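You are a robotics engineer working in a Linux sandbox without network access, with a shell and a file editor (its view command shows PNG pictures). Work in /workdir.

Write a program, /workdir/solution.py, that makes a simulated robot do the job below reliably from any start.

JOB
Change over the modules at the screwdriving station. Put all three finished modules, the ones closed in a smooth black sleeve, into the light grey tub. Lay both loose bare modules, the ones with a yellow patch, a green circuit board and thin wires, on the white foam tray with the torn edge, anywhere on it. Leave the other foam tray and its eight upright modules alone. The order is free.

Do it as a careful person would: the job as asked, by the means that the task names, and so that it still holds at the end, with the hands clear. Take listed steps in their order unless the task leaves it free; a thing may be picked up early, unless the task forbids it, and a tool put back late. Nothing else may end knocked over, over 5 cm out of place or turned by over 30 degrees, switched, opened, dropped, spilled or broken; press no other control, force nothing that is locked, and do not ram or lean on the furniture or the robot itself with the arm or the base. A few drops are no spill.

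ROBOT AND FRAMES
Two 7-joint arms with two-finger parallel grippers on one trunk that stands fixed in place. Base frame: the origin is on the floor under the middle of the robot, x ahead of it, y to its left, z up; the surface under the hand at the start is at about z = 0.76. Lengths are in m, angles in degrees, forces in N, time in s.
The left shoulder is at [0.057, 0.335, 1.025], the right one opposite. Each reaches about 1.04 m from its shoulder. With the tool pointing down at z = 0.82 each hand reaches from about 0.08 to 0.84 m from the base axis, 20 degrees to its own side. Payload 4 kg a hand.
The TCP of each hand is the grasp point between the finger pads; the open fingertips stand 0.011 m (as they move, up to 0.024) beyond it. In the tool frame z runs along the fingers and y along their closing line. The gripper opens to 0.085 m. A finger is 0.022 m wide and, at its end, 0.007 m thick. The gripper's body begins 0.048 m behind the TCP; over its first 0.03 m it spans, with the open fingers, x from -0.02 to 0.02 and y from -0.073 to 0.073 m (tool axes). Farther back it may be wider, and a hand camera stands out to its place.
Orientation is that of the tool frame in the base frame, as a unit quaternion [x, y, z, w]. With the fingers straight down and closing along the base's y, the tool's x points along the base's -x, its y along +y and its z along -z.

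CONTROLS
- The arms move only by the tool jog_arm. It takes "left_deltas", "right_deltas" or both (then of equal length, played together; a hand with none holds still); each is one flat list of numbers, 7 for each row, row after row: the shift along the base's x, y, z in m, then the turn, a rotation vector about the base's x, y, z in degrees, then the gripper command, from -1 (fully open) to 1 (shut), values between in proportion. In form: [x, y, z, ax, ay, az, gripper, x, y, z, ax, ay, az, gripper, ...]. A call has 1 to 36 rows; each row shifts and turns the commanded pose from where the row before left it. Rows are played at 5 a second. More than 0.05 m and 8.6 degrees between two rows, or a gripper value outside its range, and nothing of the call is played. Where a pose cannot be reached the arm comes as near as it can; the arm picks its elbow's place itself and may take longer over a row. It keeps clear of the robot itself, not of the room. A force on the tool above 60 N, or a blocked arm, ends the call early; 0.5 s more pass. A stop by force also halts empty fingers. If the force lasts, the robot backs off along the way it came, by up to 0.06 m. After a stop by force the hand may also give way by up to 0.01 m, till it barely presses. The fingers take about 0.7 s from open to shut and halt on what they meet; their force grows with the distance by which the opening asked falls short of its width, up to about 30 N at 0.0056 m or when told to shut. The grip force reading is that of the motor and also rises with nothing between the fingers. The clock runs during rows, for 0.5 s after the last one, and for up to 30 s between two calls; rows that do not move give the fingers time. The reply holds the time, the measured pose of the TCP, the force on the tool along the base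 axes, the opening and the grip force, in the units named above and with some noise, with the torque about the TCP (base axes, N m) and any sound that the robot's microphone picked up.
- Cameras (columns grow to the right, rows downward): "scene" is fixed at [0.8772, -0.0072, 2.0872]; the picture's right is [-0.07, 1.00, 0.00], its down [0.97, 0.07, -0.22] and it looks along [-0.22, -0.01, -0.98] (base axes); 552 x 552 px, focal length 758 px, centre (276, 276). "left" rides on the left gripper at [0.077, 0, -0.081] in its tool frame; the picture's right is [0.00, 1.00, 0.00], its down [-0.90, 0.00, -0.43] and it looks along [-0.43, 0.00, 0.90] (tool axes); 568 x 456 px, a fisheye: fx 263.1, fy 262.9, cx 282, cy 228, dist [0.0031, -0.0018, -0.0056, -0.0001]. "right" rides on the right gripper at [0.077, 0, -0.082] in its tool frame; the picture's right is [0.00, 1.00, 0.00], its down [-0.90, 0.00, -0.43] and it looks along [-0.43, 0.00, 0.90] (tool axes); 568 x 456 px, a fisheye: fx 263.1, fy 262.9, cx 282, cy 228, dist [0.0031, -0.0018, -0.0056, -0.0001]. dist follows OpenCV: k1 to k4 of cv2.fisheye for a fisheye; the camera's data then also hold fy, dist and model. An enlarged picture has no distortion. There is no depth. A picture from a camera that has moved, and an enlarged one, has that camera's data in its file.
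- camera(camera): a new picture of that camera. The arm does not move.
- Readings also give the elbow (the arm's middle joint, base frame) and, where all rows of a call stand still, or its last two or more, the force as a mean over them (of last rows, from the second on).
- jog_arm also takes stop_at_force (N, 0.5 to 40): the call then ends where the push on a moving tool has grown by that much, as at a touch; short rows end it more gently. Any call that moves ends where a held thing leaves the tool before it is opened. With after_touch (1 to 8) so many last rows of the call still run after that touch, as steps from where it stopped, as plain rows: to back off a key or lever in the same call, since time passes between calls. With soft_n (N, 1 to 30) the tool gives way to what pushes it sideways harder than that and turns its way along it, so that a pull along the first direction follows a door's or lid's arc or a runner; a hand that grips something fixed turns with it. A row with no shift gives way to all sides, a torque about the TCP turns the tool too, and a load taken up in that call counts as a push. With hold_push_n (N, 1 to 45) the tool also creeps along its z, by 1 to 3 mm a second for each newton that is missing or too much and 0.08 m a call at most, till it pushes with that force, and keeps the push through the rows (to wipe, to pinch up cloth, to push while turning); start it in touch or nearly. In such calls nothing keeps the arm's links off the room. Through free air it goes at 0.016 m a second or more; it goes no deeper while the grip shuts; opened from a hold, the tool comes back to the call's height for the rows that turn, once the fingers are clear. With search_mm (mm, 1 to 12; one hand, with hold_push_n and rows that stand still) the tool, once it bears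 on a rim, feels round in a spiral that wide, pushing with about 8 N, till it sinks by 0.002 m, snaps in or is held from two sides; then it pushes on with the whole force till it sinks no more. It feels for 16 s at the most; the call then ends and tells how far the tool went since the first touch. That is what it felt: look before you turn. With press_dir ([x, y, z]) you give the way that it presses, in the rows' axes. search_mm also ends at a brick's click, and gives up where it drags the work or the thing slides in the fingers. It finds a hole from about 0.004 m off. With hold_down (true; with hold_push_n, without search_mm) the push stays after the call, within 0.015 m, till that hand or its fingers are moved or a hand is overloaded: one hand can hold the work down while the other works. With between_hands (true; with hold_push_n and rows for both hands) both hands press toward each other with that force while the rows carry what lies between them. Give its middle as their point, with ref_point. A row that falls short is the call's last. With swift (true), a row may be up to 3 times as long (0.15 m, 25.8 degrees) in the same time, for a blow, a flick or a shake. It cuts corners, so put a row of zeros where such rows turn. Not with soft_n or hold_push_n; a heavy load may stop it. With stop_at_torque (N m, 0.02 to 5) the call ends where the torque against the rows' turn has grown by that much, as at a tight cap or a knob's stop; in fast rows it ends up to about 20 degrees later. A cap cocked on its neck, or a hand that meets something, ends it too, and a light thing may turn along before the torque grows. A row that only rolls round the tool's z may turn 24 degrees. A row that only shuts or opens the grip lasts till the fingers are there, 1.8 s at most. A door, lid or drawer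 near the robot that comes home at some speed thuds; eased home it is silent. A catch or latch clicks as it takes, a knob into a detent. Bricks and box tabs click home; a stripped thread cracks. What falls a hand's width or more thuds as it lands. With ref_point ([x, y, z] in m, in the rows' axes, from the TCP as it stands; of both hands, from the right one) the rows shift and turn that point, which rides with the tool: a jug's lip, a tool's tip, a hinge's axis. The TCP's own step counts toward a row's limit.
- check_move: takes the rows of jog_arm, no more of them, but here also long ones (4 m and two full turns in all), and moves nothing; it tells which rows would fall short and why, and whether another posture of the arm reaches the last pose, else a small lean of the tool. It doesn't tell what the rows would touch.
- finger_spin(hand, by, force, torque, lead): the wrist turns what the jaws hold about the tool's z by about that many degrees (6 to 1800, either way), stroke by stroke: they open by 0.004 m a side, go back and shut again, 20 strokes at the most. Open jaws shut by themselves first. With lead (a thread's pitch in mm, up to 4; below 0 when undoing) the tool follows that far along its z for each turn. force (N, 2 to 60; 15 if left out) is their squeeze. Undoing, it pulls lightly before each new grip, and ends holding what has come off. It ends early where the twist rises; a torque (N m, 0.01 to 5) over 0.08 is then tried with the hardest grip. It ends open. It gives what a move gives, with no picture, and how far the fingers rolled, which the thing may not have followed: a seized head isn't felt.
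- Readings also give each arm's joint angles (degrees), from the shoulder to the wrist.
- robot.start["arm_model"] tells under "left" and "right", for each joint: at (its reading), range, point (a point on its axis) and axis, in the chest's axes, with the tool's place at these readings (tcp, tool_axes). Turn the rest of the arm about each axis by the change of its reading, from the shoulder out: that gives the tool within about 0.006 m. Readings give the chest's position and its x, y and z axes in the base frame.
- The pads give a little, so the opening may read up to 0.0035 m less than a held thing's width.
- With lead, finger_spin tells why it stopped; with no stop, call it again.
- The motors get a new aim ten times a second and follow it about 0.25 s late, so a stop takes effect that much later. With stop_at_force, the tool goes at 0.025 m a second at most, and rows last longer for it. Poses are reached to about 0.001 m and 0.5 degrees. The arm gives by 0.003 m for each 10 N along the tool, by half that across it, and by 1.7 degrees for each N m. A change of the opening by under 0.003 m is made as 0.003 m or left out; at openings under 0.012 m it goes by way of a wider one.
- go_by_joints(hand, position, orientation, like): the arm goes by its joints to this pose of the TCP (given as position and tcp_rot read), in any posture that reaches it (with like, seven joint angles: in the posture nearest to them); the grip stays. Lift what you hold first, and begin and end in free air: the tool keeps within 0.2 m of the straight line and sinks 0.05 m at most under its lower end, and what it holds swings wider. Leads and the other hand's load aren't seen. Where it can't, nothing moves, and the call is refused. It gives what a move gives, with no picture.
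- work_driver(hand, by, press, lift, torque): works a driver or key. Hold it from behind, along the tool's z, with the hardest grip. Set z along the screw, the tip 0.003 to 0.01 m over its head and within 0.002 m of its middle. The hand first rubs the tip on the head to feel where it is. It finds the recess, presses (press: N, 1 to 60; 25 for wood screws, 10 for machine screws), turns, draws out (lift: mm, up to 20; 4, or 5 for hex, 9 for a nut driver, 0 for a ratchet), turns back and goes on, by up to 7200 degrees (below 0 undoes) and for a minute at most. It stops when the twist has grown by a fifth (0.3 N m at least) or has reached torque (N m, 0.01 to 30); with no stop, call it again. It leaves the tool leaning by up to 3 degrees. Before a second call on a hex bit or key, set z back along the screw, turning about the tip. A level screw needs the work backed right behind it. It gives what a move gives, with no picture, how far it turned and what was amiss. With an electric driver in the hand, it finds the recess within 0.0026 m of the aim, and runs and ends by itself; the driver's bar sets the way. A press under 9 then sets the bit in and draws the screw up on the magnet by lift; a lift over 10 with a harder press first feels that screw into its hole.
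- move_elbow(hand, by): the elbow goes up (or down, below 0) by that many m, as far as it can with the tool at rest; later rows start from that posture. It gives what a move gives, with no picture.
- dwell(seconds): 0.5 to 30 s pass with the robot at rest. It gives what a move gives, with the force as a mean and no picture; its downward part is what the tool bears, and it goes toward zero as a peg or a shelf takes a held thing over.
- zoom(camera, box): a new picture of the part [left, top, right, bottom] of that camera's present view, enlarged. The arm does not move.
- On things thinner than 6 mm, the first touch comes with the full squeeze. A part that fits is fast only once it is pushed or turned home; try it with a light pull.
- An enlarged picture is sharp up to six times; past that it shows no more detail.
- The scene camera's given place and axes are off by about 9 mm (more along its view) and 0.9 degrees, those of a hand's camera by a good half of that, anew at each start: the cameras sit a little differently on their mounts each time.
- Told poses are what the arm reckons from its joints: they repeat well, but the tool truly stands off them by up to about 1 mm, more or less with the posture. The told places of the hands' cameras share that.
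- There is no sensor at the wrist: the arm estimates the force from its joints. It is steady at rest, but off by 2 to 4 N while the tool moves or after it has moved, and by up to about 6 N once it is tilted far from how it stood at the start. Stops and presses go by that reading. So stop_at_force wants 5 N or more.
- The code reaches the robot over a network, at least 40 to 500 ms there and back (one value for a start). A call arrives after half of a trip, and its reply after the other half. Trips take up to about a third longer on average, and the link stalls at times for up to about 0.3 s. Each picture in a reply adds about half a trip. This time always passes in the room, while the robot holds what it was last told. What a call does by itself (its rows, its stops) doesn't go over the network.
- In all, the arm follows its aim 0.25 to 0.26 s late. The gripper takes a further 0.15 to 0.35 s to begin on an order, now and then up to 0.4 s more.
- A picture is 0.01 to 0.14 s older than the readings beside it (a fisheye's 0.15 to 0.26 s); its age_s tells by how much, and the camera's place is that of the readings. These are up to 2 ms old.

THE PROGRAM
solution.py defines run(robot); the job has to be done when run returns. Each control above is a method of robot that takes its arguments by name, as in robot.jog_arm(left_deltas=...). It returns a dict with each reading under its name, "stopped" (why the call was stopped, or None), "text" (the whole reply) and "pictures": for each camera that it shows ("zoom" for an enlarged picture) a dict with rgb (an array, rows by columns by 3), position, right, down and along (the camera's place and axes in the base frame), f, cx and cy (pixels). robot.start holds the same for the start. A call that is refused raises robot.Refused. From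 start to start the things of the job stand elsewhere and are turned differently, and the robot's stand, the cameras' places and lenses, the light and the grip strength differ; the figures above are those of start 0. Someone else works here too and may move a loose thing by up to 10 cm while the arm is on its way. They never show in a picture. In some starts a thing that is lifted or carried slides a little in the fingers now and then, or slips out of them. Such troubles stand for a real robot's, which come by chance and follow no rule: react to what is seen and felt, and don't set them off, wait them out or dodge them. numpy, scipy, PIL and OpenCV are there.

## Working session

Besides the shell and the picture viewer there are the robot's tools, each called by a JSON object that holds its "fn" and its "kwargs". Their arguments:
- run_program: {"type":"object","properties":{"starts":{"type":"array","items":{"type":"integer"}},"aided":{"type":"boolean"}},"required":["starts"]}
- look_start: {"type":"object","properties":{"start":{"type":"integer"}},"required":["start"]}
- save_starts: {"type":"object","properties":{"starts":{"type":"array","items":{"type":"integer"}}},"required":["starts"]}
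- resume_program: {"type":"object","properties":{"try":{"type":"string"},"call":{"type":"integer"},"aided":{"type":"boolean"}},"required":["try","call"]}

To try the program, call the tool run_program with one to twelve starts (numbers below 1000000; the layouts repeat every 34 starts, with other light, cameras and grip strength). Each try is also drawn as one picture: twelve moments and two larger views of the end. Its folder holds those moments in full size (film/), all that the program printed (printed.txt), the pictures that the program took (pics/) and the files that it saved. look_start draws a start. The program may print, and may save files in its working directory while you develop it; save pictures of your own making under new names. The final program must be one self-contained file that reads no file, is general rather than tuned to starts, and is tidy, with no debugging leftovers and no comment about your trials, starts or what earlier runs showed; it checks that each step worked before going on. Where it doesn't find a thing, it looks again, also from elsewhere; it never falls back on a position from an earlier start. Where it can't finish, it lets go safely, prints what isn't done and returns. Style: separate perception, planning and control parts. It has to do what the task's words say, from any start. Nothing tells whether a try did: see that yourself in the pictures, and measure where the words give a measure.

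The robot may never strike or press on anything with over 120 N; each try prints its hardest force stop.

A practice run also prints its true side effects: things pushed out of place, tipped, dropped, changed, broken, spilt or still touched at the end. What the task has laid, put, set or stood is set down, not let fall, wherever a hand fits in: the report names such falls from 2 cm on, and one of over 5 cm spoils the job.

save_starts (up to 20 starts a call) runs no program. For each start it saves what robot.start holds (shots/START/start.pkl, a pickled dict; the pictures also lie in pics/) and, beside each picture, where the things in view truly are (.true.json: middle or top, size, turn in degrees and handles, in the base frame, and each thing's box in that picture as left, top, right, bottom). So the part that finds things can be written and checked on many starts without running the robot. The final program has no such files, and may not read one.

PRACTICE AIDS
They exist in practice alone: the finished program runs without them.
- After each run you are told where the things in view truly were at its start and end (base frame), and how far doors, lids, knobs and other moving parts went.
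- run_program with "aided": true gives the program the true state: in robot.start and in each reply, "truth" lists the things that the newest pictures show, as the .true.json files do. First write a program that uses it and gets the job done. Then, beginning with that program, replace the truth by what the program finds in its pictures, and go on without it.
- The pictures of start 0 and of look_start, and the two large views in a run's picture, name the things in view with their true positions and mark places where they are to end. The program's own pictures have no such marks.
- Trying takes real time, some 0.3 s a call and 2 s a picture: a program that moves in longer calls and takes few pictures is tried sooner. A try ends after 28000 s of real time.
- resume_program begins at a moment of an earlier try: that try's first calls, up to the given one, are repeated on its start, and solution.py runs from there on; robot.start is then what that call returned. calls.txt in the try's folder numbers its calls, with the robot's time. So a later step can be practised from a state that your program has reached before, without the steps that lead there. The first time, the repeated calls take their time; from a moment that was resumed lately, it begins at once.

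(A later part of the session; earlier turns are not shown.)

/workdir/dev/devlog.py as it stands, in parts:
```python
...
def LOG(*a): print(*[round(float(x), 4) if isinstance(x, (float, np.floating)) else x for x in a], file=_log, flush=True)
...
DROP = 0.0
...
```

```bash
cd /workdir && cat dev/p3*.py
```

```text
# ----------------------------------------------------------------------------------------------
# Planning
# ----------------------------------------------------------------------------------------------

LEANS = range(0, 47, 3)
RELEASE_PLAY = 0.004
SHUT_FINGERS = 0.024
CARRY_Z = BENCH_Z + TUB_HEIGHT + 0.011
# Places in the tub's frame (x, y, turn) at which three modules and the fingers all find room.
# The first module is then pushed against the end wall.
TUB_LAYOUT = ((0.027, 0.0, 90), (-0.019, -0.0222, 0), (-0.019, 0.0155, 0))
MAX_SETBACKS = 4
TRAY_LANES = (0.033, -0.027)


@dataclass(eq=False)
class Hold:
    """How a module sits in a hand; offset and turn are those of its frame from the TCP and the heading."""
    hand: str
    kind: str
    lean: float
    width: float
    offset: np.ndarray
    yaw: float

    def hand_pose(self, module):
        heading = wrap(module.yaw - self.yaw)
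        xy = module.xy - turn(self.offset[:2], heading)
        return HandPose(np.array([*xy, module.z - self.offset[2]]), heading, self.lean)

    def module_at(self, pose):
        xy = pose.xyz[:2] + turn(self.offset[:2], pose.heading)
        return Thing(self.kind, xy, wrap(pose.heading + self.yaw), pose.xyz[2] + self.offset[2])

    def as_seen(self, module, pose):
        """This hold, corrected by how far the module is seen to have slid along the pads."""
        ahead = turn(module.xy - pose.xyz[:2], -pose.heading)[0]
        return replace(self, offset=np.array([ahead, *self.offset[1:]]))


@dataclass(eq=False)
class Move:
    """One pick and set-down. `goal` names a way of listing spots, see `spots_for`."""
    module: Thing
    hold: Hold
    pick: HandPose
    opening: float
    goal: str
    spot: Thing
    cost: float


def possible_holds(hand, kind, lean):
    """Holds across the sides and, for a sleeved module, across the ends with the pad's corner beside the pin."""
    sin, cos = np.sin(np.radians(lean)), np.cos(np.radians(lean))

    def hold(width, yaw, corner_ahead, corner_height):
        tip = fingertip(width)
        offset = np.array([tip * sin - 0.011 * cos - corner_ahead, 0.0, -tip * cos - 0.011 * sin - corner_height])
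        return Hold(hand, kind, lean, width, offset, yaw)

    holds = [hold(MODULE_WIDTH, yaw, -0.011 + 0.008 * min(lean / 36, 1), 0.002) for yaw in (0, 180)]
    if kind == "sleeved" and lean >= 30:
        holds += [hold(SLEEVED_LENGTH, yaw, -0.0035, 0.0055) for yaw in (90, -90)]
    return holds


def box_edges(boxes, spacing):
    """Points along the edges of boxes."""
    points = []
    for box, axis in product(boxes, range(3)):
        low, high = box[axis]
        line = np.linspace(low, high, int(abs(high - low) / spacing) + 2)
        points += product(*[line if k == axis else box[k] for k in range(3)])
    return np.unique(np.array(points), axis=0)


def hand_points(lean, opening):
    """Points on the hand, from the TCP, for heading 0: dense low down, sparse higher up."""
    rotation, boxes = HandPose(np.zeros(3), 0, lean).rotation, gripper_boxes(opening)
    dense, sparse = rotation.apply(box_edges(boxes, 0.004)), rotation.apply(box_edges(boxes, 0.03))
    level = dense[:, 2].min() + 0.04
    return np.vstack([dense[dense[:, 2] < level], sparse[sparse[:, 2] >= level]])


def module_points(kind):
    """Points on a module's outline at half its height."""
    low, high = BARE_SPAN if kind == "bare" else (-SLEEVED_LENGTH / 2, SLEEVED_LENGTH / 2)
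    half = MODULE_HEIGHT / 2
    points = box_edges([((low, high), (-MODULE_WIDTH / 2, MODULE_WIDTH / 2), (half, half))], 0.006)
    return points if kind == "bare" else np.vstack([points, [(PIN_END, PIN_SIDE, half), (PIN_END, -PIN_SIDE, half)]])


def placed(points, frames):
    """Points (n, 3) put into each of the level frames (x, y, z, turn): an array (frames, n, 3)."""
    x, y, z, angle = np.array(frames, float).T[:, :, None]
    c, s = np.cos(np.radians(angle)), np.sin(np.radians(angle))
    px, py, pz = points.T
    return np.stack([x + c * px - s * py, y + s * px + c * py, z + pz], axis=-1)


def crowding(world, points, support, wanted_gap):
    """Cost of the nearness of each set of points (sets, n, 3) to other things; infinite where they clash."""
    cost = np.zeros(len(points))
    low, high = points[..., :2].min(axis=(0, 1)) - 0.1, points[..., :2].max(axis=(0, 1)) + 0.1
    things = world.modules + [world.tub] + ([world.tray] if support < BENCH_Z + TRAY_HEIGHT / 2 else [])
    for thing in things:
        if np.all((low < thing.xy) & (thing.xy < high)):
            gap = distance_from(thing, points).min(axis=1)
            cost += np.where(gap < -0.0025, np.inf, 4 * np.maximum(1 - gap / wanted_gap, 0) ** 2)
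    if world.clutter is not None:
        cost += 4 * np.clip(1 - world.clutter.distance(points).min(axis=1) / 0.015, 0, 3)
    return cost


def spots_for(goal, world):
    """Where a module may be laid: a list of (xy, turn modulo 180, height, cost, about its middle)."""
    tub, tray, floor = world.tub, world.tray, BENCH_Z + TUB_FLOOR
    if goal == "layout":
        free = free_tub_places(world)[:1]
        return [(tub.to_base((x + dx, y + dy)), tub.yaw + yaw + dyaw, floor, 60 * np.hypot(dx, dy) + abs(dyaw) / 20)
                for x, y, yaw in free for dyaw in (0, -3, 3)
                for dx, dy in product(np.arange(-7, 4.1, 1) / 1000 * np.sign(-x), np.arange(-3, 3.1, 1) / 1000)]
    if goal in ("tub floor", "tub pile"):
        z = floor if goal == "tub floor" else floor + MODULE_HEIGHT
        return [(tub.to_base((x, y)), tub.yaw + yaw, z, 0.0 if goal == "tub floor" else 30 * np.hypot(x, y))
                for x, y, yaw in product(np.arange(-33, 34, 3) / 1000, np.arange(-21, 22, 3.5) / 1000, range(0, 180, 15))]
    if goal == "tray":
        return [(tray.to_base((x, lane + dy)), tray.yaw + yaw, BENCH_Z + TRAY_HEIGHT,
                 10 * abs(x) + 150 * abs(dy) + abs(yaw) / 15)
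                for lane, dy, x, yaw in product(TRAY_LANES, (0, -0.005, 0.005), (0, -0.008, 0.008, -0.016, 0.016),
                                                (0, -15, 15, -30, 30))]
    middle = (tub.xy + tray.xy) / 2 - (0.21, 0)
    return [(middle + (x, y), yaw, BENCH_Z, 8 * np.hypot(x, y))
            for x, y, yaw in product(np.arange(-8, 5, 4) / 100, np.arange(-16, 17, 4) / 100, range(0, 180, 30))]


def match_layout(world):
    """The free places of the tub layout, and the modules in the tub that lie on none of its places."""
    tub = world.tub
    flip = 1 if np.sin(np.radians(tub.yaw)) > 0 else -1
    outcomes = []
    for mirror in (1, -1):
        free, strays = [], [module for module in world.modules if world.in_tub(module.xy)]
        for x, y, yaw in TUB_LAYOUT:
            place = (flip * mirror * x, flip * y, yaw)
            slack = (0.016, 0.022) if yaw else (0.014, 0.007)
            here = [module for module in strays if module.kind == "sleeved"
                    and np.all(np.abs(tub.to_own(module.xy) - place[:2]) < slack)
                    and abs(wrap(module.yaw - tub.yaw - yaw, 180)) < 12]
            if here:
                strays.remove(here[0])
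            else:
                free.append(place)
        outcomes.append((free, strays))
    return min(outcomes, key=lambda outcome: len(outcome[0]))


def free_tub_places(world):
    return match_layout(world)[0]


def wall_push(hold, spot, tub):
    """Start and end pose of shut fingers that push a module lying across the tub to the nearer end wall."""
    pose, along = hold.hand_pose(spot), tub.to_own(spot.xy)[0]
    direction = np.array([*turn((np.sign(along), 0), tub.yaw), 0])
    touch = pose.xyz - direction * (MODULE_WIDTH / 2 + SHUT_FINGERS / 2) + (0, 0, 0.002)
    stroke = TUB_INSIDE[0] - MODULE_WIDTH / 2 - abs(along)
    return replace(pose, xyz=touch - 0.005 * direction), replace(pose, xyz=touch + stroke * direction)


class Planner:
    """Chooses hand, hold and spot so that both ends of a move are in reach and clear of other things."""

    def __init__(self, start):
        self.shoulder = {}
        for hand in HANDS:
            model = start["arm_model"][hand]
            joints = np.array(model["point"]) @ np.array(start["chest axes"]) + start["chest position"]
            self.shoulder[hand] = joints[1]
        self.stretch = np.linalg.norm(joints[3] - joints[1]) + np.linalg.norm(joints[5] - joints[3])
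        self.wrist_to_tcp = np.linalg.norm(np.array(model["tcp"]) - model["point"][5])
        self.setbacks, self.failed_picks = Counter(), []

    def strain(self, hand, frames, lean):
        """Cost of reaching TCP frames (x, y, z, heading), also raised to carrying height; infinite out of reach."""
        frames = np.array(frames, float)
        behind = self.wrist_to_tcp * np.array([[-np.sin(np.radians(lean)), 0, np.cos(np.radians(lean))]])
        wrist = placed(behind, frames)[:, 0] - self.shoulder[hand]
        near = np.linalg.norm(wrist, axis=1)
        spare = self.stretch - np.maximum(near, np.linalg.norm(wrist + (0, 0, 0.06), axis=1))
        outward = np.degrees(np.arctan2(wrist[:, 1], wrist[:, 0]))
        twist = np.abs(wrap(frames[:, 3] - outward))
        cost = 2 * np.maximum(1 - spare / 0.04, 0) ** 2 + (twist / 90) ** 2
        return np.where((spare < 0.007) | (near < 0.33) | (twist > 115), np.inf, cost)

    def best_spot(self, hold, goal, world):
        """The cheapest spot for a held module and its cost, or (None, inf)."""
        middle = np.mean(BARE_SPAN) if hold.kind == "bare" else 0.0
        spots, costs = [], []
        for (xy, yaw, z, cost), flip in product(spots_for(goal, world), (0, 180)):
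            spots.append(Thing(hold.kind, xy - turn((middle, 0), yaw + flip), wrap(yaw + flip), z))
            costs.append(cost)
        if not spots:
            return None, np.inf
        frames = np.array([(*pose.xyz, pose.heading) for pose in map(hold.hand_pose, spots)])
        costs = np.array(costs) + self.strain(hold.hand, frames, hold.lean)
        usable = np.flatnonzero(np.isfinite(costs))
        if len(usable):
            body = placed(module_points(hold.kind), [(*spots[k].xy, spots[k].z, spots[k].yaw) for k in usable])
            gap = {"tray": 0.008, "bench": 0.03}.get(goal, 0.003)
            costs[usable] += crowding(world, body, spots[0].z, gap)
            usable = np.flatnonzero(np.isfinite(costs))
        if not len(usable):
            return None, np.inf
        fingers = placed(hand_points(hold.lean, hold.width + 0.001), frames[usable])
        costs[usable] += crowding(world, fingers, spots[0].z, min(gap, 0.01))
        best = int(np.argmin(costs))
        return (spots[best], costs[best]) if np.isfinite(costs[best]) else (None, np.inf)

    def best_pick(self, module, hold, others):
        """The cheapest (cost, pose, opening) for taking a module; closing fingers make up for a skewed approach."""
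        skews = (0, -12, 12, -24, 24) if hold.width == MODULE_WIDTH else (0,)
        poses = [hold.hand_pose(replace(module, yaw=module.yaw + skew)) for skew in skews]
        frames = np.array([(*pose.xyz, pose.heading) for pose in poses])
        strain = self.strain(hold.hand, frames, hold.lean) + np.abs(skews) / 6
        for failed in self.failed_picks:
            strain += 3 * (np.linalg.norm(frames[:, :3] - failed.xyz, axis=1) < 0.02) * (
                np.abs(wrap(frames[:, 3] - failed.heading)) < 30)
        options = [(np.inf, None, None)]
        for play, penalty in ((0.024, 0.0), (0.012, 0.7), (0.004, 2.0)) if np.isfinite(strain).any() else ():
            fingers = placed(hand_points(hold.lean, hold.width + play), frames)
            costs = strain + penalty + crowding(others, fingers, module.z, 0.005)
            options += [(cost, pose, hold.width + play) for cost, pose, skew in zip(costs, poses, skews)
                        if abs(skew) <= 1000 * play]
        return min(options, key=lambda option: option[0])

    def plan(self, modules, goal, world, hands=HANDS):
        """The cheapest move of one of the modules to the goal, or None."""
        if self.setbacks[goal] >= MAX_SETBACKS:
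            return None
        picks = []
        for module, hand, lean in product(modules, hands, LEANS):
            for hold in possible_holds(hand, module.kind, lean):
                cost, pose, opening = self.best_pick(module, hold, world.without(module))
                cost += abs(lean - 24) / 40 + (0 if hold.width == MODULE_WIDTH else 1)
                if np.isfinite(cost):
                    picks.append(Move(module, hold, pose, opening, goal, None, cost))
        best = None
        for move in sorted(picks, key=lambda move: move.cost):
            if best is not None and move.cost >= best.cost:
                break
            spot, cost = self.best_spot(move.hold, goal, world.without(move.module))
            if spot is not None and (best is None or move.cost + cost < best.cost):
                best = replace(move, spot=spot, cost=move.cost + cost)
        return best

    def plan_via_bench(self, modules, goal, world):
        """A move to the bench from where a second one, with another hold, reaches the goal; or None."""
        for module in modules:
            move = self.plan([module], "bench", world)
            if move is not None:
                after = replace(world, modules=world.without(module).modules + [move.spot])
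                if self.plan([move.spot], goal, after) is not None:
                    return move
        return None

    def candidates(self, world):
        """Moves (or None) in their order of preference; the sleeved modules come first, as they clear the tray."""
        sleeved, bare = ([module for module in world.of_kind(kind) if not world.is_home(module)] for kind in WANTED)
        strays = match_layout(world)[1]
        yield self.plan([module for module in strays if module.kind == "bare"], "bench", world)
        if sleeved:
            strays = [module for module in strays if module.kind == "sleeved"]
            if strays and len(sleeved) == 1:
                yield self.plan(sleeved, "tub floor", world)
            for modules in (strays, sleeved):
                yield self.plan(modules, "layout", world)
                yield self.plan_via_bench(modules, "layout", world)
            for goal in ("tub floor", "tub pile"):
                yield self.plan(sleeved, goal, world)
                yield self.plan_via_bench(sleeved, goal, world)
        yield self.plan(bare, "tray", world)
        yield self.plan_via_bench(bare, "tray", world)

    def next_move(self, world):
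        if world.tub is None or world.tray is None:
            return None
        return next((move for move in self.candidates(world) if move is not None), None)

    def take_note(self, move, progress):
        """Counts moves in a row that brought no module home, so that other ways get their turn."""
        if progress:
            self.setbacks.clear()
        else:
            self.setbacks[move.goal] += 1
```

```bash
cd /workdir && cat dev/p4*.py dev/p5*.py dev/devlog.py
```

```text
# ----------------------------------------------------------------------------------------------
# Control
# ----------------------------------------------------------------------------------------------

PARKED = {"left": HandPose(np.array([0.36, 0.42, 1.0]), -10, 10),
          "right": HandPose(np.array([0.36, -0.42, 1.0]), 10, 10)}
TRAVEL_Z = BENCH_Z + 0.15
ROWS_PER_CALL = 36
TOUCH_FORCE = 5.0


class Arms:
    """Moves the hands along straight lines and works the grippers."""

    def __init__(self, robot):
        self.robot, self.readings = robot, robot.start
        self.grip = dict.fromkeys(HANDS, -1.0)

    def frame(self, hand):
        return np.array(self.readings[hand + "_position"]), Rotation.from_quat(self.readings[hand + "_tcp_rot"])

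    def pose(self, hand):
        xyz, rotation = self.frame(hand)
        _, closing, along = rotation.as_matrix().T
        heading = np.degrees(np.arctan2(closing[0], -closing[1]))
        return HandPose(xyz, heading, np.degrees(np.arctan2(turn(along[:2], -heading)[0], -along[2])))

    def opening(self, hand):
        return self.readings[hand + "_grip_width"]

    def rows(self, hand, poses, step, start=None):
        """Rows through the poses, easing in and out of each leg."""
        (xyz, rotation), here, rows = self.frame(hand), start or self.pose(hand), []
        for there in poses:
            angle = np.hypot(there.heading - here.heading, there.lean - here.lean)
            count = int(1.5 * max(np.linalg.norm(there.xyz - here.xyz) / step, angle / 8)) + 1
            for k in range(1, count + 1):
                t = (k / count) ** 2 * (3 - 2 * k / count)
                pose = HandPose(here.xyz + t * (there.xyz - here.xyz), here.heading + t * (there.heading - here.heading),
                                here.lean + t * (there.lean - here.lean))
                rows.append([*(pose.xyz - xyz), *(pose.rotation * rotation.inv()).as_rotvec(degrees=True), self.grip[hand]])
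                xyz, rotation = pose.xyz, pose.rotation
            here = there
        return rows

    def play(self, hand, rows, **options):
        """Plays rows; False if the robot stopped them early."""
        for first in range(0, len(rows), ROWS_PER_CALL):
            deltas = [float(value) for row in rows[first:first + ROWS_PER_CALL] for value in row]
            self.readings = self.robot.jog_arm(**{hand + "_deltas": deltas}, **options)
            if self.readings["stopped"]:
                return False
        return True

    def is_at(self, hand, pose, tolerance):
        xyz, rotation = self.frame(hand)
        angle = np.degrees((pose.rotation * rotation.inv()).magnitude())
        return np.linalg.norm(xyz - pose.xyz) < tolerance and angle < 600 * tolerance

    def move(self, hand, *poses, step=0.045):
        """Goes through the poses and comes to rest; True if the last one was reached."""
        rest = [[0] * 6 + [self.grip[hand]]]
        return self.play(hand, self.rows(hand, poses, step) + rest) and self.is_at(hand, poses[-1], 0.005)

    def travel(self, hand, pose):
        """Takes an empty hand to a pose, above everything on the bench."""
        here = self.pose(hand)
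        level = max(TRAVEL_Z, pose.xyz[2])
        over = replace(pose, xyz=np.array([*pose.xyz[:2], level]))
        way = [here.shifted(ahead=-0.03, up=TRAVEL_Z - here.xyz[2])] if here.xyz[2] < TRAVEL_Z - 0.01 else []
        over = over.shifted(ahead=-0.03) if level > pose.xyz[2] else over
        if self.move(hand, *way, over, pose):
            return True
        return self.regroup(hand, over) and self.move(hand, pose)

    def regroup(self, hand, pose):
        """Lets the arm find another posture, high over the bench, where its joints hindered a straight move."""
        self.move(hand, self.pose(hand).shifted(ahead=-0.05, up=0.08))
        high = pose.shifted(ahead=-0.05, up=max(1.0 - pose.xyz[2], 0))
        try:
            self.readings = self.robot.go_by_joints(hand=hand, position=high.xyz.tolist(),
                                                    orientation=high.rotation.as_quat().tolist())
        except self.robot.Refused:
            return False
        return self.move(hand, pose)

    def align(self, hand, pose):
        """Takes out what error is left after a move."""
        for _ in range(2):
            if not self.is_at(hand, pose, 0.0006):
                self.move(hand, pose)

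    def lower(self, hand, z, creep=0.0):
        """Sinks straight down to height z, the last `creep` slowly, until it touches; returns the height reached.

        The force reading can mislead, so an early touch counts only when a further try gets no lower.
        """
        before, level = np.inf, self.frame(hand)[0][2]
        while level > z + max(creep, 0.0025) and before - level > 0.002:
            steps = []
            for length, step in ((level - z - creep, 0.005), (creep, 0.001)):
                count = int(np.ceil(length / step))
                steps += [length / max(count, 1)] * count
            self.play(hand, [[0, 0, -step, 0, 0, 0, self.grip[hand]] for step in steps], stop_at_force=TOUCH_FORCE)
            before, level = level, self.frame(hand)[0][2]
        return level

    def rise(self, hand, z):
        here = self.pose(hand)
        self.move(hand, here.shifted(up=z - here.xyz[2]), step=0.012)

    def set_opening(self, hand, opening, now=True):
        """Asks for an opening; unless `now`, the fingers follow during the next move."""
        self.grip[hand] = float(np.clip(1 - 2 * opening / MAX_OPENING, -1, 1))
        if now:
            self.play(hand, [[0] * 6 + [self.grip[hand]]] * 2)

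    def unfold(self):
        """Parks both hands, turned the way that unwinds their wrists until the cameras are outward."""
        for hand in HANDS:
            model, here, parked = self.robot.start["arm_model"][hand], self.pose(hand), PARKED[hand]
            unwinding = -model["at"][6] * np.sign(model["axis"][6][2])
            start = replace(here, heading=parked.heading - unwinding - wrap(parked.heading - here.heading - unwinding))
            self.play(hand, self.rows(hand, [parked], 0.045, start))
            if not self.is_at(hand, parked, 0.01):
                self.regroup(hand, parked)

    def park(self, hand):
        if not self.is_at(hand, PARKED[hand], 0.02):
            self.travel(hand, PARKED[hand])


# ----------------------------------------------------------------------------------------------
# The job
# ----------------------------------------------------------------------------------------------

MAX_MOVES = 24
# Where a hand hovers to look over the bench, and how far ahead of it the square that it looks at lies.
LOOKOUTS = ((0.62, 0.0), (0.62, 0.14), (0.62, -0.14), (0.40, 0.17), (0.40, -0.17))
LOOKOUT_Z, LOOKOUT_LEAN, LOOKOUT_AHEAD = BENCH_Z + 0.2, 30, 0.13


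class Job:
    """Looks, plans one move, carries it out and looks again, until every module is where it belongs."""

    def __init__(self, robot):
        self.arms, self.planner = Arms(robot), Planner(robot.start)
        self.eyes = Eyes(robot, self.arms)
        self.world = World()

    def go_to_lookout(self, hand, xy):
        self.arms.set_opening(hand, MAX_OPENING, now=False)
        return self.arms.travel(hand, HandPose(np.array([*xy, LOOKOUT_Z]), 0, LOOKOUT_LEAN))

    def calibrate(self):
        """Finds out how the cameras truly sit."""
        for hand in HANDS:
            if any(self.go_to_lookout(hand, xy) and self.eyes.calibrate_hand(hand) for xy in LOOKOUTS[:3]):
                self.world = find_station(self.eyes.hand_view(hand), self.world, WORK_CENTRE, WORK_HALF)
                LOG('station', self.world.tub, self.world.tray)
            self.arms.park(hand)
        self.eyes.calibrate_scene(self.world)

    def survey(self):
        for hand in HANDS:
            self.arms.park(hand)
        self.world = self.eyes.survey(self.world)
        LOG('survey', self.world.modules, self.world.tub, self.world.tray)

    def sees_everything(self):
        return self.world.tub and self.world.tray and len(self.world.modules) == sum(WANTED.values())

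    def search(self):
        """Looks over the bench with the hands' cameras for what the scene camera does not show."""
        for xy in LOOKOUTS:
            if self.sees_everything():
                break
            hand = "left" if xy[1] > 0 else "right"
            if self.go_to_lookout(hand, xy):
                self.world, _ = self.eyes.look(hand, self.world, np.add(xy, (LOOKOUT_AHEAD, 0)), 0.2)
                LOG('search', self.world.modules, self.world.tub, self.world.tray)
            self.arms.park(hand)

    def holding(self, hand):
        return self.arms.grip[hand] > 0.9 and self.arms.opening(hand) > 0.012

    def approach(self, move):
        """Brings the open hand over the module and plans afresh from what its camera shows; None if it is not there."""
        hand = move.hold.hand
        for _ in range(4):
            self.arms.set_opening(hand, max(move.opening, 0.06), now=False)
            over = move.pick.shifted(ahead=-0.012, up=CARRY_Z - move.module.z)
            near = np.linalg.norm(self.arms.pose(hand).xyz - over.xyz) < 0.12
            if not (self.arms.move(hand, over) if near else self.arms.travel(hand, over)):
                return None
            self.world, _ = self.eyes.look(hand, self.world, move.module.xy)
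            module = min(self.world.of_kind(move.module.kind), default=move.module,
                         key=lambda other: np.linalg.norm(other.xy - move.module.xy))
            if module is move.module or np.linalg.norm(module.xy - move.module.xy) > 0.035:
                return None
            fresh = self.planner.plan([module], move.goal, self.world, [hand])
            if fresh is None:
                return None
            settled = (np.linalg.norm(fresh.pick.xyz - move.pick.xyz) < 0.015
                       and abs(wrap(fresh.pick.heading - move.pick.heading)) < 20)
            move = fresh
            if settled:
                return move
        return None

    def pick(self, move):
        """Takes the module and lifts it to carrying height; True if the hand holds it as planned."""
        hand, hold, arms = move.hold.hand, move.hold, self.arms
        over = move.pick.shifted(up=CARRY_Z - move.module.z)
        arms.set_opening(hand, move.opening, now=False)
        if not arms.move(hand, over):
            return False
        arms.align(hand, over)
        if arms.lower(hand, move.pick.xyz[2]) < move.pick.xyz[2] + 0.0025:
            arms.set_opening(hand, 0.0)
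            LOG('grip', arms.opening(hand), hold.width)
            if abs(arms.opening(hand) - hold.width) < 0.003:
                arms.move(hand, over, step=0.015)
                return self.holding(hand)
            arms.set_opening(hand, move.opening)
        LOG('PICK FAILED', arms.frame(hand)[0][2] - move.pick.xyz[2])
        self.planner.failed_picks.append(move.pick)
        arms.move(hand, over, step=0.015)
        return False

    def carry(self, hold, pose):
        """Takes the held module, low over the bench, to above a pose; False if it was lost on the way."""
        over = replace(pose, xyz=np.array([*pose.xyz[:2], CARRY_Z - hold.offset[2]]))
        return self.arms.move(hold.hand, over, step=0.03) and self.holding(hold.hand)

    def set_down(self, hold, spot, leeway):
        """Lowers the module until it touches and lets go, unless it touches more than `leeway` too early."""
        hand, arms, pose = hold.hand, self.arms, hold.hand_pose(spot)
        over = pose.shifted(up=CARRY_Z - spot.z)
        arms.align(hand, over)
        touched = arms.lower(hand, pose.xyz[2] - 0.004, creep=0.009)
        LOG('touch', touched - pose.xyz[2], arms.readings['stopped'] is not None)
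        down = self.holding(hand) and touched - pose.xyz[2] < leeway
        if down:
            arms.set_opening(hand, max(arms.opening(hand), hold.width) + RELEASE_PLAY)
        arms.rise(hand, over.xyz[2])
        return down

    def make_room(self, hold, spot):
        """Pushes the first module in the tub against the end wall, to leave room for the fingers beside it."""
        hand, arms, level = hold.hand, self.arms, self.arms.frame(hold.hand)[0][2]
        start, end = wall_push(hold, spot, self.world.tub)
        arms.set_opening(hand, 0.0, now=False)
        if arms.move(hand, start.shifted(up=level - start.xyz[2]), step=0.01):
            if arms.lower(hand, start.xyz[2]) < start.xyz[2] + 0.0025:
                arms.move(hand, end, end.toward(start, 0.003), step=0.004)
            arms.rise(hand, level)

    def place(self, move):
        """Lays the held module at the move's goal or, failing that, on the bench."""
        hold, hand = move.hold, move.hold.hand
        self.world = self.world.without(move.module)
        for goal, leeway in ((move.goal, 0.009), (move.goal, 0.012), ("bench", 0.015), ("bench", np.inf)):
            spot = self.planner.best_spot(hold, goal, self.world)[0]
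            if spot is not None and self.carry(hold, hold.hand_pose(spot).shifted(ahead=-0.06)):
                pose = self.arms.pose(hand)
                self.world, seen = self.eyes.look(hand, self.world, spot.xy, held=hold.module_at(pose))
                hold = hold if seen is None else hold.as_seen(seen, pose)
                spot, cost = self.planner.best_spot(hold, goal, self.world)
                LOG('spot', goal, spot, cost, 'slid', hold.offset[0] - move.hold.offset[0])
                if spot is not None and self.carry(hold, hold.hand_pose(spot)) and self.set_down(hold, spot, leeway):
                    if goal == "layout" and hold.width == MODULE_WIDTH and len(free_tub_places(self.world)) == 3:
                        self.make_room(hold, spot)
                    return
            if not self.holding(hand):
                print(f"The {hold.kind} module slipped out of the {hand} hand; looking for it.")
                return

    def let_go(self):
        """Sets down whatever a hand still holds, where it is."""
        for hand in filter(self.holding, HANDS):
            level = self.arms.frame(hand)[0][2]
            self.arms.lower(hand, BENCH_Z + 0.01)
            self.arms.set_opening(hand, self.arms.opening(hand) + RELEASE_PLAY)
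            self.arms.rise(hand, level)

    def at_home(self):
        return Counter(module.kind for module in self.world.modules if self.world.is_home(module))

    def shortfall(self):
        """What is not done, in words."""
        homes = {"sleeved": "in the tub", "bare": "on the tray"}
        return [f"{count} {kind} module(s) not seen {homes[kind]}"
                for kind, count in (Counter(WANTED) - self.at_home()).items()]

    def next_move(self):
        """The next move, after a search if need be; None when nothing is left that can be done."""
        move = self.planner.next_move(self.world)
        if move is None and not self.sees_everything():
            self.search()
            move = self.planner.next_move(self.world)
        return move

    def work(self):
        self.arms.unfold()
        self.calibrate()
        self.survey()
        for _ in range(MAX_MOVES):
            move = self.next_move()
            if move is None:
                break
            LOG('move', move.module, move.hold.hand, 'lean', move.hold.lean, 'heading', round(move.pick.heading), move.goal, round(move.cost, 1), 't', self.arms.readings['time_s'])
            before, refined = self.at_home(), self.approach(move)
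            if refined is not None and self.pick(refined):
                self.place(refined)
            self.let_go()
            self.survey()
            self.planner.take_note(move, progress=bool(self.at_home() - before))


def run(robot):
    job = Job(robot)
    try:
        job.work()
    except robot.Refused as refusal:
        print(f"The robot refused a call: {refusal}")
        job.let_go()
    missing = job.shortfall()
    print("Not done: " + "; ".join(missing) if missing else "Done: three modules in the tub, two on the tray.")

# DEV
import pickle, time
_log = open('log.txt', 'w')
def LOG(*a): print(*[round(float(x), 4) if isinstance(x, (float, np.floating)) else x for x in a], file=_log, flush=True)
Thing.__repr__ = lambda s: f'{s.kind}({s.xy[0]:.4f},{s.xy[1]:.4f},{s.yaw:.1f},z{s.z:.3f},L{s.likeness:.2f})'
def from_truth(t):
    out=[]
    for x in (t['things'] if isinstance(t,dict) else t):
        n=x['name']
        if n in('finished module','sleeved module'): th=Thing('sleeved',np.array(x['centre'][:2])-turn((0.0038,0),x['yaw']),x['yaw'],x['foot_top_z'][0])
        elif n=='electronics module': th=Thing('bare',np.array(x['centre'][:2])+turn((0.0105-x['size'][0]/2,0),x['yaw']),x['yaw'],x['foot_top_z'][0])
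        elif n=='pass tub': th=Thing('tub',np.array(x['centre'][:2]),x['yaw'])
        elif n=='torn foam tray' and 'top' in x: th=Thing('tray',np.array(x['top'][:2])-turn((0.0015,0.001),x['yaw']+90),x['yaw']+90)
        else: continue
        th.raw=x; th.likeness=x.get('tilt',0); out.append(th)
    return out
class Recorder:
    def __init__(s, robot): s.robot, s.n, s.last = robot, 0, robot.start
    def __getattr__(s, name):
        f = getattr(s.robot, name)
        if name not in ('camera', 'zoom', 'jog_arm', 'go_by_joints'): return f
        def call(**k):
            rep = f(**k)
            if name in ('camera', 'zoom'):
                pic = dict(list(rep['pictures'].values())[0]); pic['rgb'] = cv2.imencode('.png', pic['rgb'])[1]
                pickle.dump(dict(pic=pic, tag=name, args=k, truth=rep.get('truth'), rep={a: b for a, b in s.last.items() if a not in ('pictures', 'truth')}), open(f'rec_{s.n:03d}.pkl', 'wb'))
                LOG(f'  [{s.n}]', k['camera'], *(['TRUTH', from_truth(rep['truth'])] if rep.get('truth') and (name == 'camera' or k['box'][2] - k['box'][0] > 0.45 * s.robot.start['pictures']['scene']['f']) else [])); s.n += 1
            else:
                s.last = rep
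                if rep['stopped']: LOG('   stopped:', rep['stopped'], 't', rep['time_s'])
            return rep
        return call
_run = run
def run(robot):
    t = time.process_time(); _run(Recorder(robot)); print('cpu', round(time.process_time() - t))

import os
DROP = 0.0
_carry = Job.carry
_rng = None
def carry(self, hold, pose):
    global _rng
    if _rng is None: _rng = np.random.default_rng(int(abs(self.arms.robot.start['left_position'][0]) * 1e5) + int(self.arms.robot.start['pictures']['scene']['rgb'].sum()) % 1000)
    hand, arms = hold.hand, self.arms
    over = replace(pose, xyz=np.array([*pose.xyz[:2], CARRY_Z - hold.offset[2]]))
    if _rng.random() < DROP and self.holding(hand):
        rows = arms.rows(hand, [over], 0.03) + [[0] * 6 + [1] for _ in range(3)]
        k = int(_rng.integers(max(len(rows) - 10, 0), len(rows) - 3))
        for row in rows[k:]: row[6] = 1 - 2 * (hold.width + 0.006) / MAX_OPENING
        arms.play(hand, rows); arms.set_opening(hand, hold.width + 0.006); arms.rise(hand, over.xyz[2] + 0.03); arms.set_opening(hand, 0)
        LOG('DROPPED', hold.kind)
        return False
    return _carry(self, hold, pose)
Job.carry = carry
```

```bash
cd /workdir && grep -c "DROP\|LOG(" solution.py; wc -l solution.py; cat dev/t8.py; cat dev/summ.py; cat dev/base.py; cat dev/recs.py; cat dev/ed.py; ls runs | tail -30
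```

```text
0
1167 solution.py
exec(open('/workdir/dev/feat.py').read().split("if __name__")[0])
ims=[]; tot=0
for d in sorted(sum((glob.glob(f'/workdir/runs/{a}_start*') for a in sys.argv[1:]),[])):
    cor=np.zeros(6); B=None; ns=[]; last=None; eq=None
    for l in open(d+'/log.txt'):
        if l.startswith('  ['):
            ns.append(int(l[3:l.index(']')]))
            if 'TRUTH' in l: truth=P(l)
        if l.startswith('scene gaps'):
            r=load(f'{d}/rec_{ns[-1]:03d}.pkl'); cor[:3]+=axes_of(r['pic'])[:,:2]@np.mean(eval(l[10:]),axis=0)
        if l.startswith('survey'):
            th=P(l); w=World(th[-2],th[-1],[t for t in th[:-2] if t.likeness>0])
            eq=eq or [Thing(k,w.tray.to_base(m),w.tray.yaw+y) for k,(m,y,_,_) in EQUIPMENT.items()]; w.equipment=eq
            w.modules=[m for m in w.modules if all(e.distance(np.array([*m.xy,BENCH_Z]))>0 for e in eq)]
            r=load(f'{d}/rec_{ns[-5]:03d}.pkl'); v=View(r['pic'],cor); truth=from_truth(r['truth'])
            B=B or Backdrop(v,w); L=list(B.lumps(v,w)); tot+=1
            miss=[t for t in truth if t.kind in WANTED and not any(np.linalg.norm(t.xy-m.xy)<0.02 for m in w.modules)]
            key=(len(L),[m.xy.round(2).tolist() for m in miss])
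            if (L or miss) and key!=last:
                print(d[14:],ns[-5],'lumps',[(xy.round(3).tolist(),round(y)) for xy,y in L],'missing',[(m.kind,m.raw['centre'],m.yaw,m.likeness) for m in miss])
                for xy,y in L:
                    c,_=v.flatten(xy-0.06,(240,240),0.0005,0.78); e=turn((0,35),y); cv2.line(c,(int(120-e[1]),int(120-e[0])),(int(120+e[1]),int(120+e[0])),(255,0,255),1); ims.append(c)
            last=key
print(tot)
if ims: sheet(ims[:24],6,'/workdir/dev/o.png')
import sys,re,glob
for d in sys.argv[1:]:
    print('==',d)
    out=[]
    for l in open(d+'/log.txt'):
        l=l.rstrip()
        if l.startswith('  [') or l.startswith('found') or l.startswith('station') : continue
        if l.startswith('   stopped'):
            if 'as much as was asked' in l: continue
            out.append(l[:150]); continue
        if l.startswith('survey'):
            m=re.findall(r'(sleeved|bare|tub|tray)\([^)]*L([\d.]+)\)',l)
            out.append('S['+' '.join(k[0:2]+v[1:] for k,v in m)+']'); continue
        if l.startswith('move'):
            m=re.match(r'move (\w+)\(([-\d.]+),([-\d.]+),([-\d.]+)[^)]*\) (.*)',l)
            out.append(f'\n  {m[1]} {float(m[2]):.3f},{float(m[3]):.3f},{float(m[4]):.0f} '+m[5].replace('heading ','h').replace('lean ','l')); continue
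        if l.startswith('held'):
            out.append('held'+l[l.index(',L')+2:-1]); continue
        if l.startswith('spot'):
            out.append(re.sub(r'(sleeved|bare)\([^)]*\) ','',l)); continue
        if l.startswith('mount'):
            out.append('mount '+' '.join(l.split()[-2:])); continue
        out.append(l[:200])
    print(' | '.join(out))
import sys,time,json,pickle; sys.path.insert(0,'/workdir/dev')
from recs import *
for _f in 'p1_head p2a_match p2b_find p3_plan p4_control p5_job'.split(): exec(open(f'/workdir/dev/{_f}.py').read())
exec(open('/workdir/dev/devlog.py').read().replace("open('log.txt', 'w')","sys.stdout"))
cv2.setNumThreads(1); np.set_printoptions(suppress=True,linewidth=200,precision=3)
def axes_of(p): return np.array([p['right'],p['down'],p['along']])
def start_of(s): return pickle.load(open(f'/workdir/shots/{s}/start.pkl','rb'))
def tool_of(s,hand,p):
    st=start_of(s); q=st['pictures'][hand]; R0=Rotation.from_quat(st[hand+'_tcp_rot']).as_matrix()
    A=axes_of(q)@R0; t=R0.T@(q['position']-st[hand+'_position'])
    R=Rotation.from_matrix(axes_of(p).T@A); return p['position']-R.apply(t),R
def side(view,t,cell=0.0005,half=0.045,mid=(0,0)):
    low=t.to_base(mid)-half; n=int(2*half/cell)
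    c,s=view.flatten(low,(n,n),cell,t.z+LEVELS[t.kind]); d=paint(view.shapes(t),low,(n,n),cell,ground_colour(t.z))
    o=c*(0.5+0.5*s[...,None]); o2=o.copy(); o2[cv2.Canny(np.uint8(d),20,40)>0]=(255,0,255)
    return np.hstack([o2,o])[::-1,::-1]
import pickle,glob,cv2,numpy as np
def load(f):
    r=pickle.load(open(f,'rb')); r['pic']['rgb']=cv2.imdecode(r['pic']['rgb'],1); r['file']=f; return r
def recs(run,tags=None):
    for f in sorted(glob.glob(f'/workdir/runs/{run}/rec_*.pkl')):
        r=load(f)
        if tags is None or r['tag'] in tags: yield r
def sheet(ims,cols,out,size=None):
    ims=[np.ascontiguousarray(i if i.ndim==3 else np.dstack([i]*3)).astype(np.uint8) for i in ims]
    if size: ims=[cv2.resize(i,size,interpolation=cv2.INTER_AREA if i.shape[1]>size[0] else cv2.INTER_CUBIC) for i in ims]
    h=max(i.shape[0] for i in ims); w=max(i.shape[1] for i in ims)
    W=np.zeros((h*((len(ims)+cols-1)//cols),w*cols,3),np.uint8)
    for k,i in enumerate(ims): W[h*(k//cols):h*(k//cols)+i.shape[0],w*(k%cols):w*(k%cols)+i.shape[1]]=i
    cv2.imwrite(out,W[...,::-1])
def sub(f,a,b,n=1):
    f='/workdir/dev/'+f; s=open(f).read(); assert s.count(a)>=1,(f,a); open(f,'w').write(s.replace(a,b) if n==0 else s.replace(a,b,n))
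def between(f,a,b,new):
    f='/workdir/dev/'+f; s=open(f).read(); i=s.index(a); j=s.index(b,i) if b else len(s); open(f,'w').write(s[:i]+new+s[j:])
006_start10
006_start11
006_start2
006_start3
007_start0
007_start1
008_start2
008_start3
008_start4
008_start5
008_start6
008_start7
009_start10
009_start11
009_start12
009_start13
009_start8
009_start9
010_start14
010_start15
010_start16
010_start17
010_start18
010_start19
011_start34
011_start35
011_start36
011_start37
011_start38
011_start39
```

{"fn": "run_program", "kwargs": {"starts": [40]}}

```text
start 40: the program ran to its end; ended at 336 s after 116 calls; force stops 0; side effects: none; picture: runs/012_start40/film.png
truly, at the start (base frame, m): finished module middle [0.802, -0.197, 0.783], turned -91.0 degrees; pass tub middle [0.777, 0.064, 0.777], turned -91.0 degrees; finished module middle [0.867, -0.154, 0.783], turned -91.0 degrees; sleeved module middle [0.616, -0.079, 0.769], turned -66.0 degrees; electronics module middle [0.593, 0.177, 0.769], turned 97.0 degrees; torn foam tray top [0.817, -0.163, 0.774], turned -95.0 degrees; electronics module middle [0.523, -0.026, 0.769], turned -113.0 degrees; screwdriver direction switch middle [0.567, -0.419, 0.8], slid to -0.004 (shut -0.004, open 0.004); screwdriver trigger middle [0.617, -0.384, 0.803], turned to -0.0 degrees (shut 0.0, open 3.0); clear screw tube middle [0.678, -0.38, 0.823]; auto-feed screwdriver middle [0.659, -0.333, 0.782], turned -141.0 degrees; separator door middle [0.794, -0.364, 0.974], turned to 0.0 degrees (shut 0.0, open 110.0); tape strip middle [0.719, -0.007, 0.76], turned -92.0 degrees; feeder power switch middle [0.757, -0.501, 1.075], turned to 24.0 degrees (shut -24.0, open 24.0); screwdriver hose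 bundle middle [0.691, -0.496, 0.767]
truly, at the end (base frame, m): finished module middle [0.759, 0.043, 0.773], turned -91.0 degrees; pass tub middle [0.777, 0.065, 0.777], turned -91.0 degrees; finished module middle [0.798, 0.042, 0.773], turned -90.0 degrees; sleeved module middle [0.781, 0.103, 0.773], turned -4.0 degrees; electronics module middle [0.803, -0.193, 0.783], turned -5.0 degrees; torn foam tray top [0.817, -0.163, 0.774], turned -95.0 degrees; electronics module middle [0.818, -0.133, 0.783], turned 176.0 degrees; screwdriver direction switch middle [0.567, -0.419, 0.8], slid to -0.004 (shut -0.004, open 0.004); screwdriver trigger middle [0.617, -0.384, 0.803], turned to -0.0 degrees (shut 0.0, open 3.0); auto-feed screwdriver middle [0.659, -0.333, 0.782], turned -141.0 degrees; clear screw tube middle [0.678, -0.38, 0.823]; screwdriver hose bundle middle [0.691, -0.496, 0.767]; separator door middle [0.794, -0.364, 0.974], turned to 0.0 degrees (shut 0.0, open 110.0); module holder middle [0.709, 0.566, 0.775], turned -88.0 degrees
truly, parts that move: screwdriver direction switch slides from -4 (shut) to 4 (open) mm: -4 at the start, -4 to -4 on the way, -4 at the end; screwdriver trigger turns from 0 (shut) to 3 (open) degrees: -0 at the start, -0 to -0 on the way, -0 at the end; separator door turns from 0 (shut) to 110 (open) degrees: 0 at the start, 0 to 0 on the way, 0 at the end; feeder power switch turns from -24 (shut) to 24 (open) degrees: 24 at the start, 24 to 24 on the way, 24 at the end; manual feed button slides from 0 (shut) to 2 (open) mm: -0 at the start, -0 to -0 on the way, -0 at the end; change bit button slides from 0 (shut) to 2 (open) mm: -0 at the start, -0 to -0 on the way, -0 at the end
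Done: three modules in the tub, two on the tray.
```

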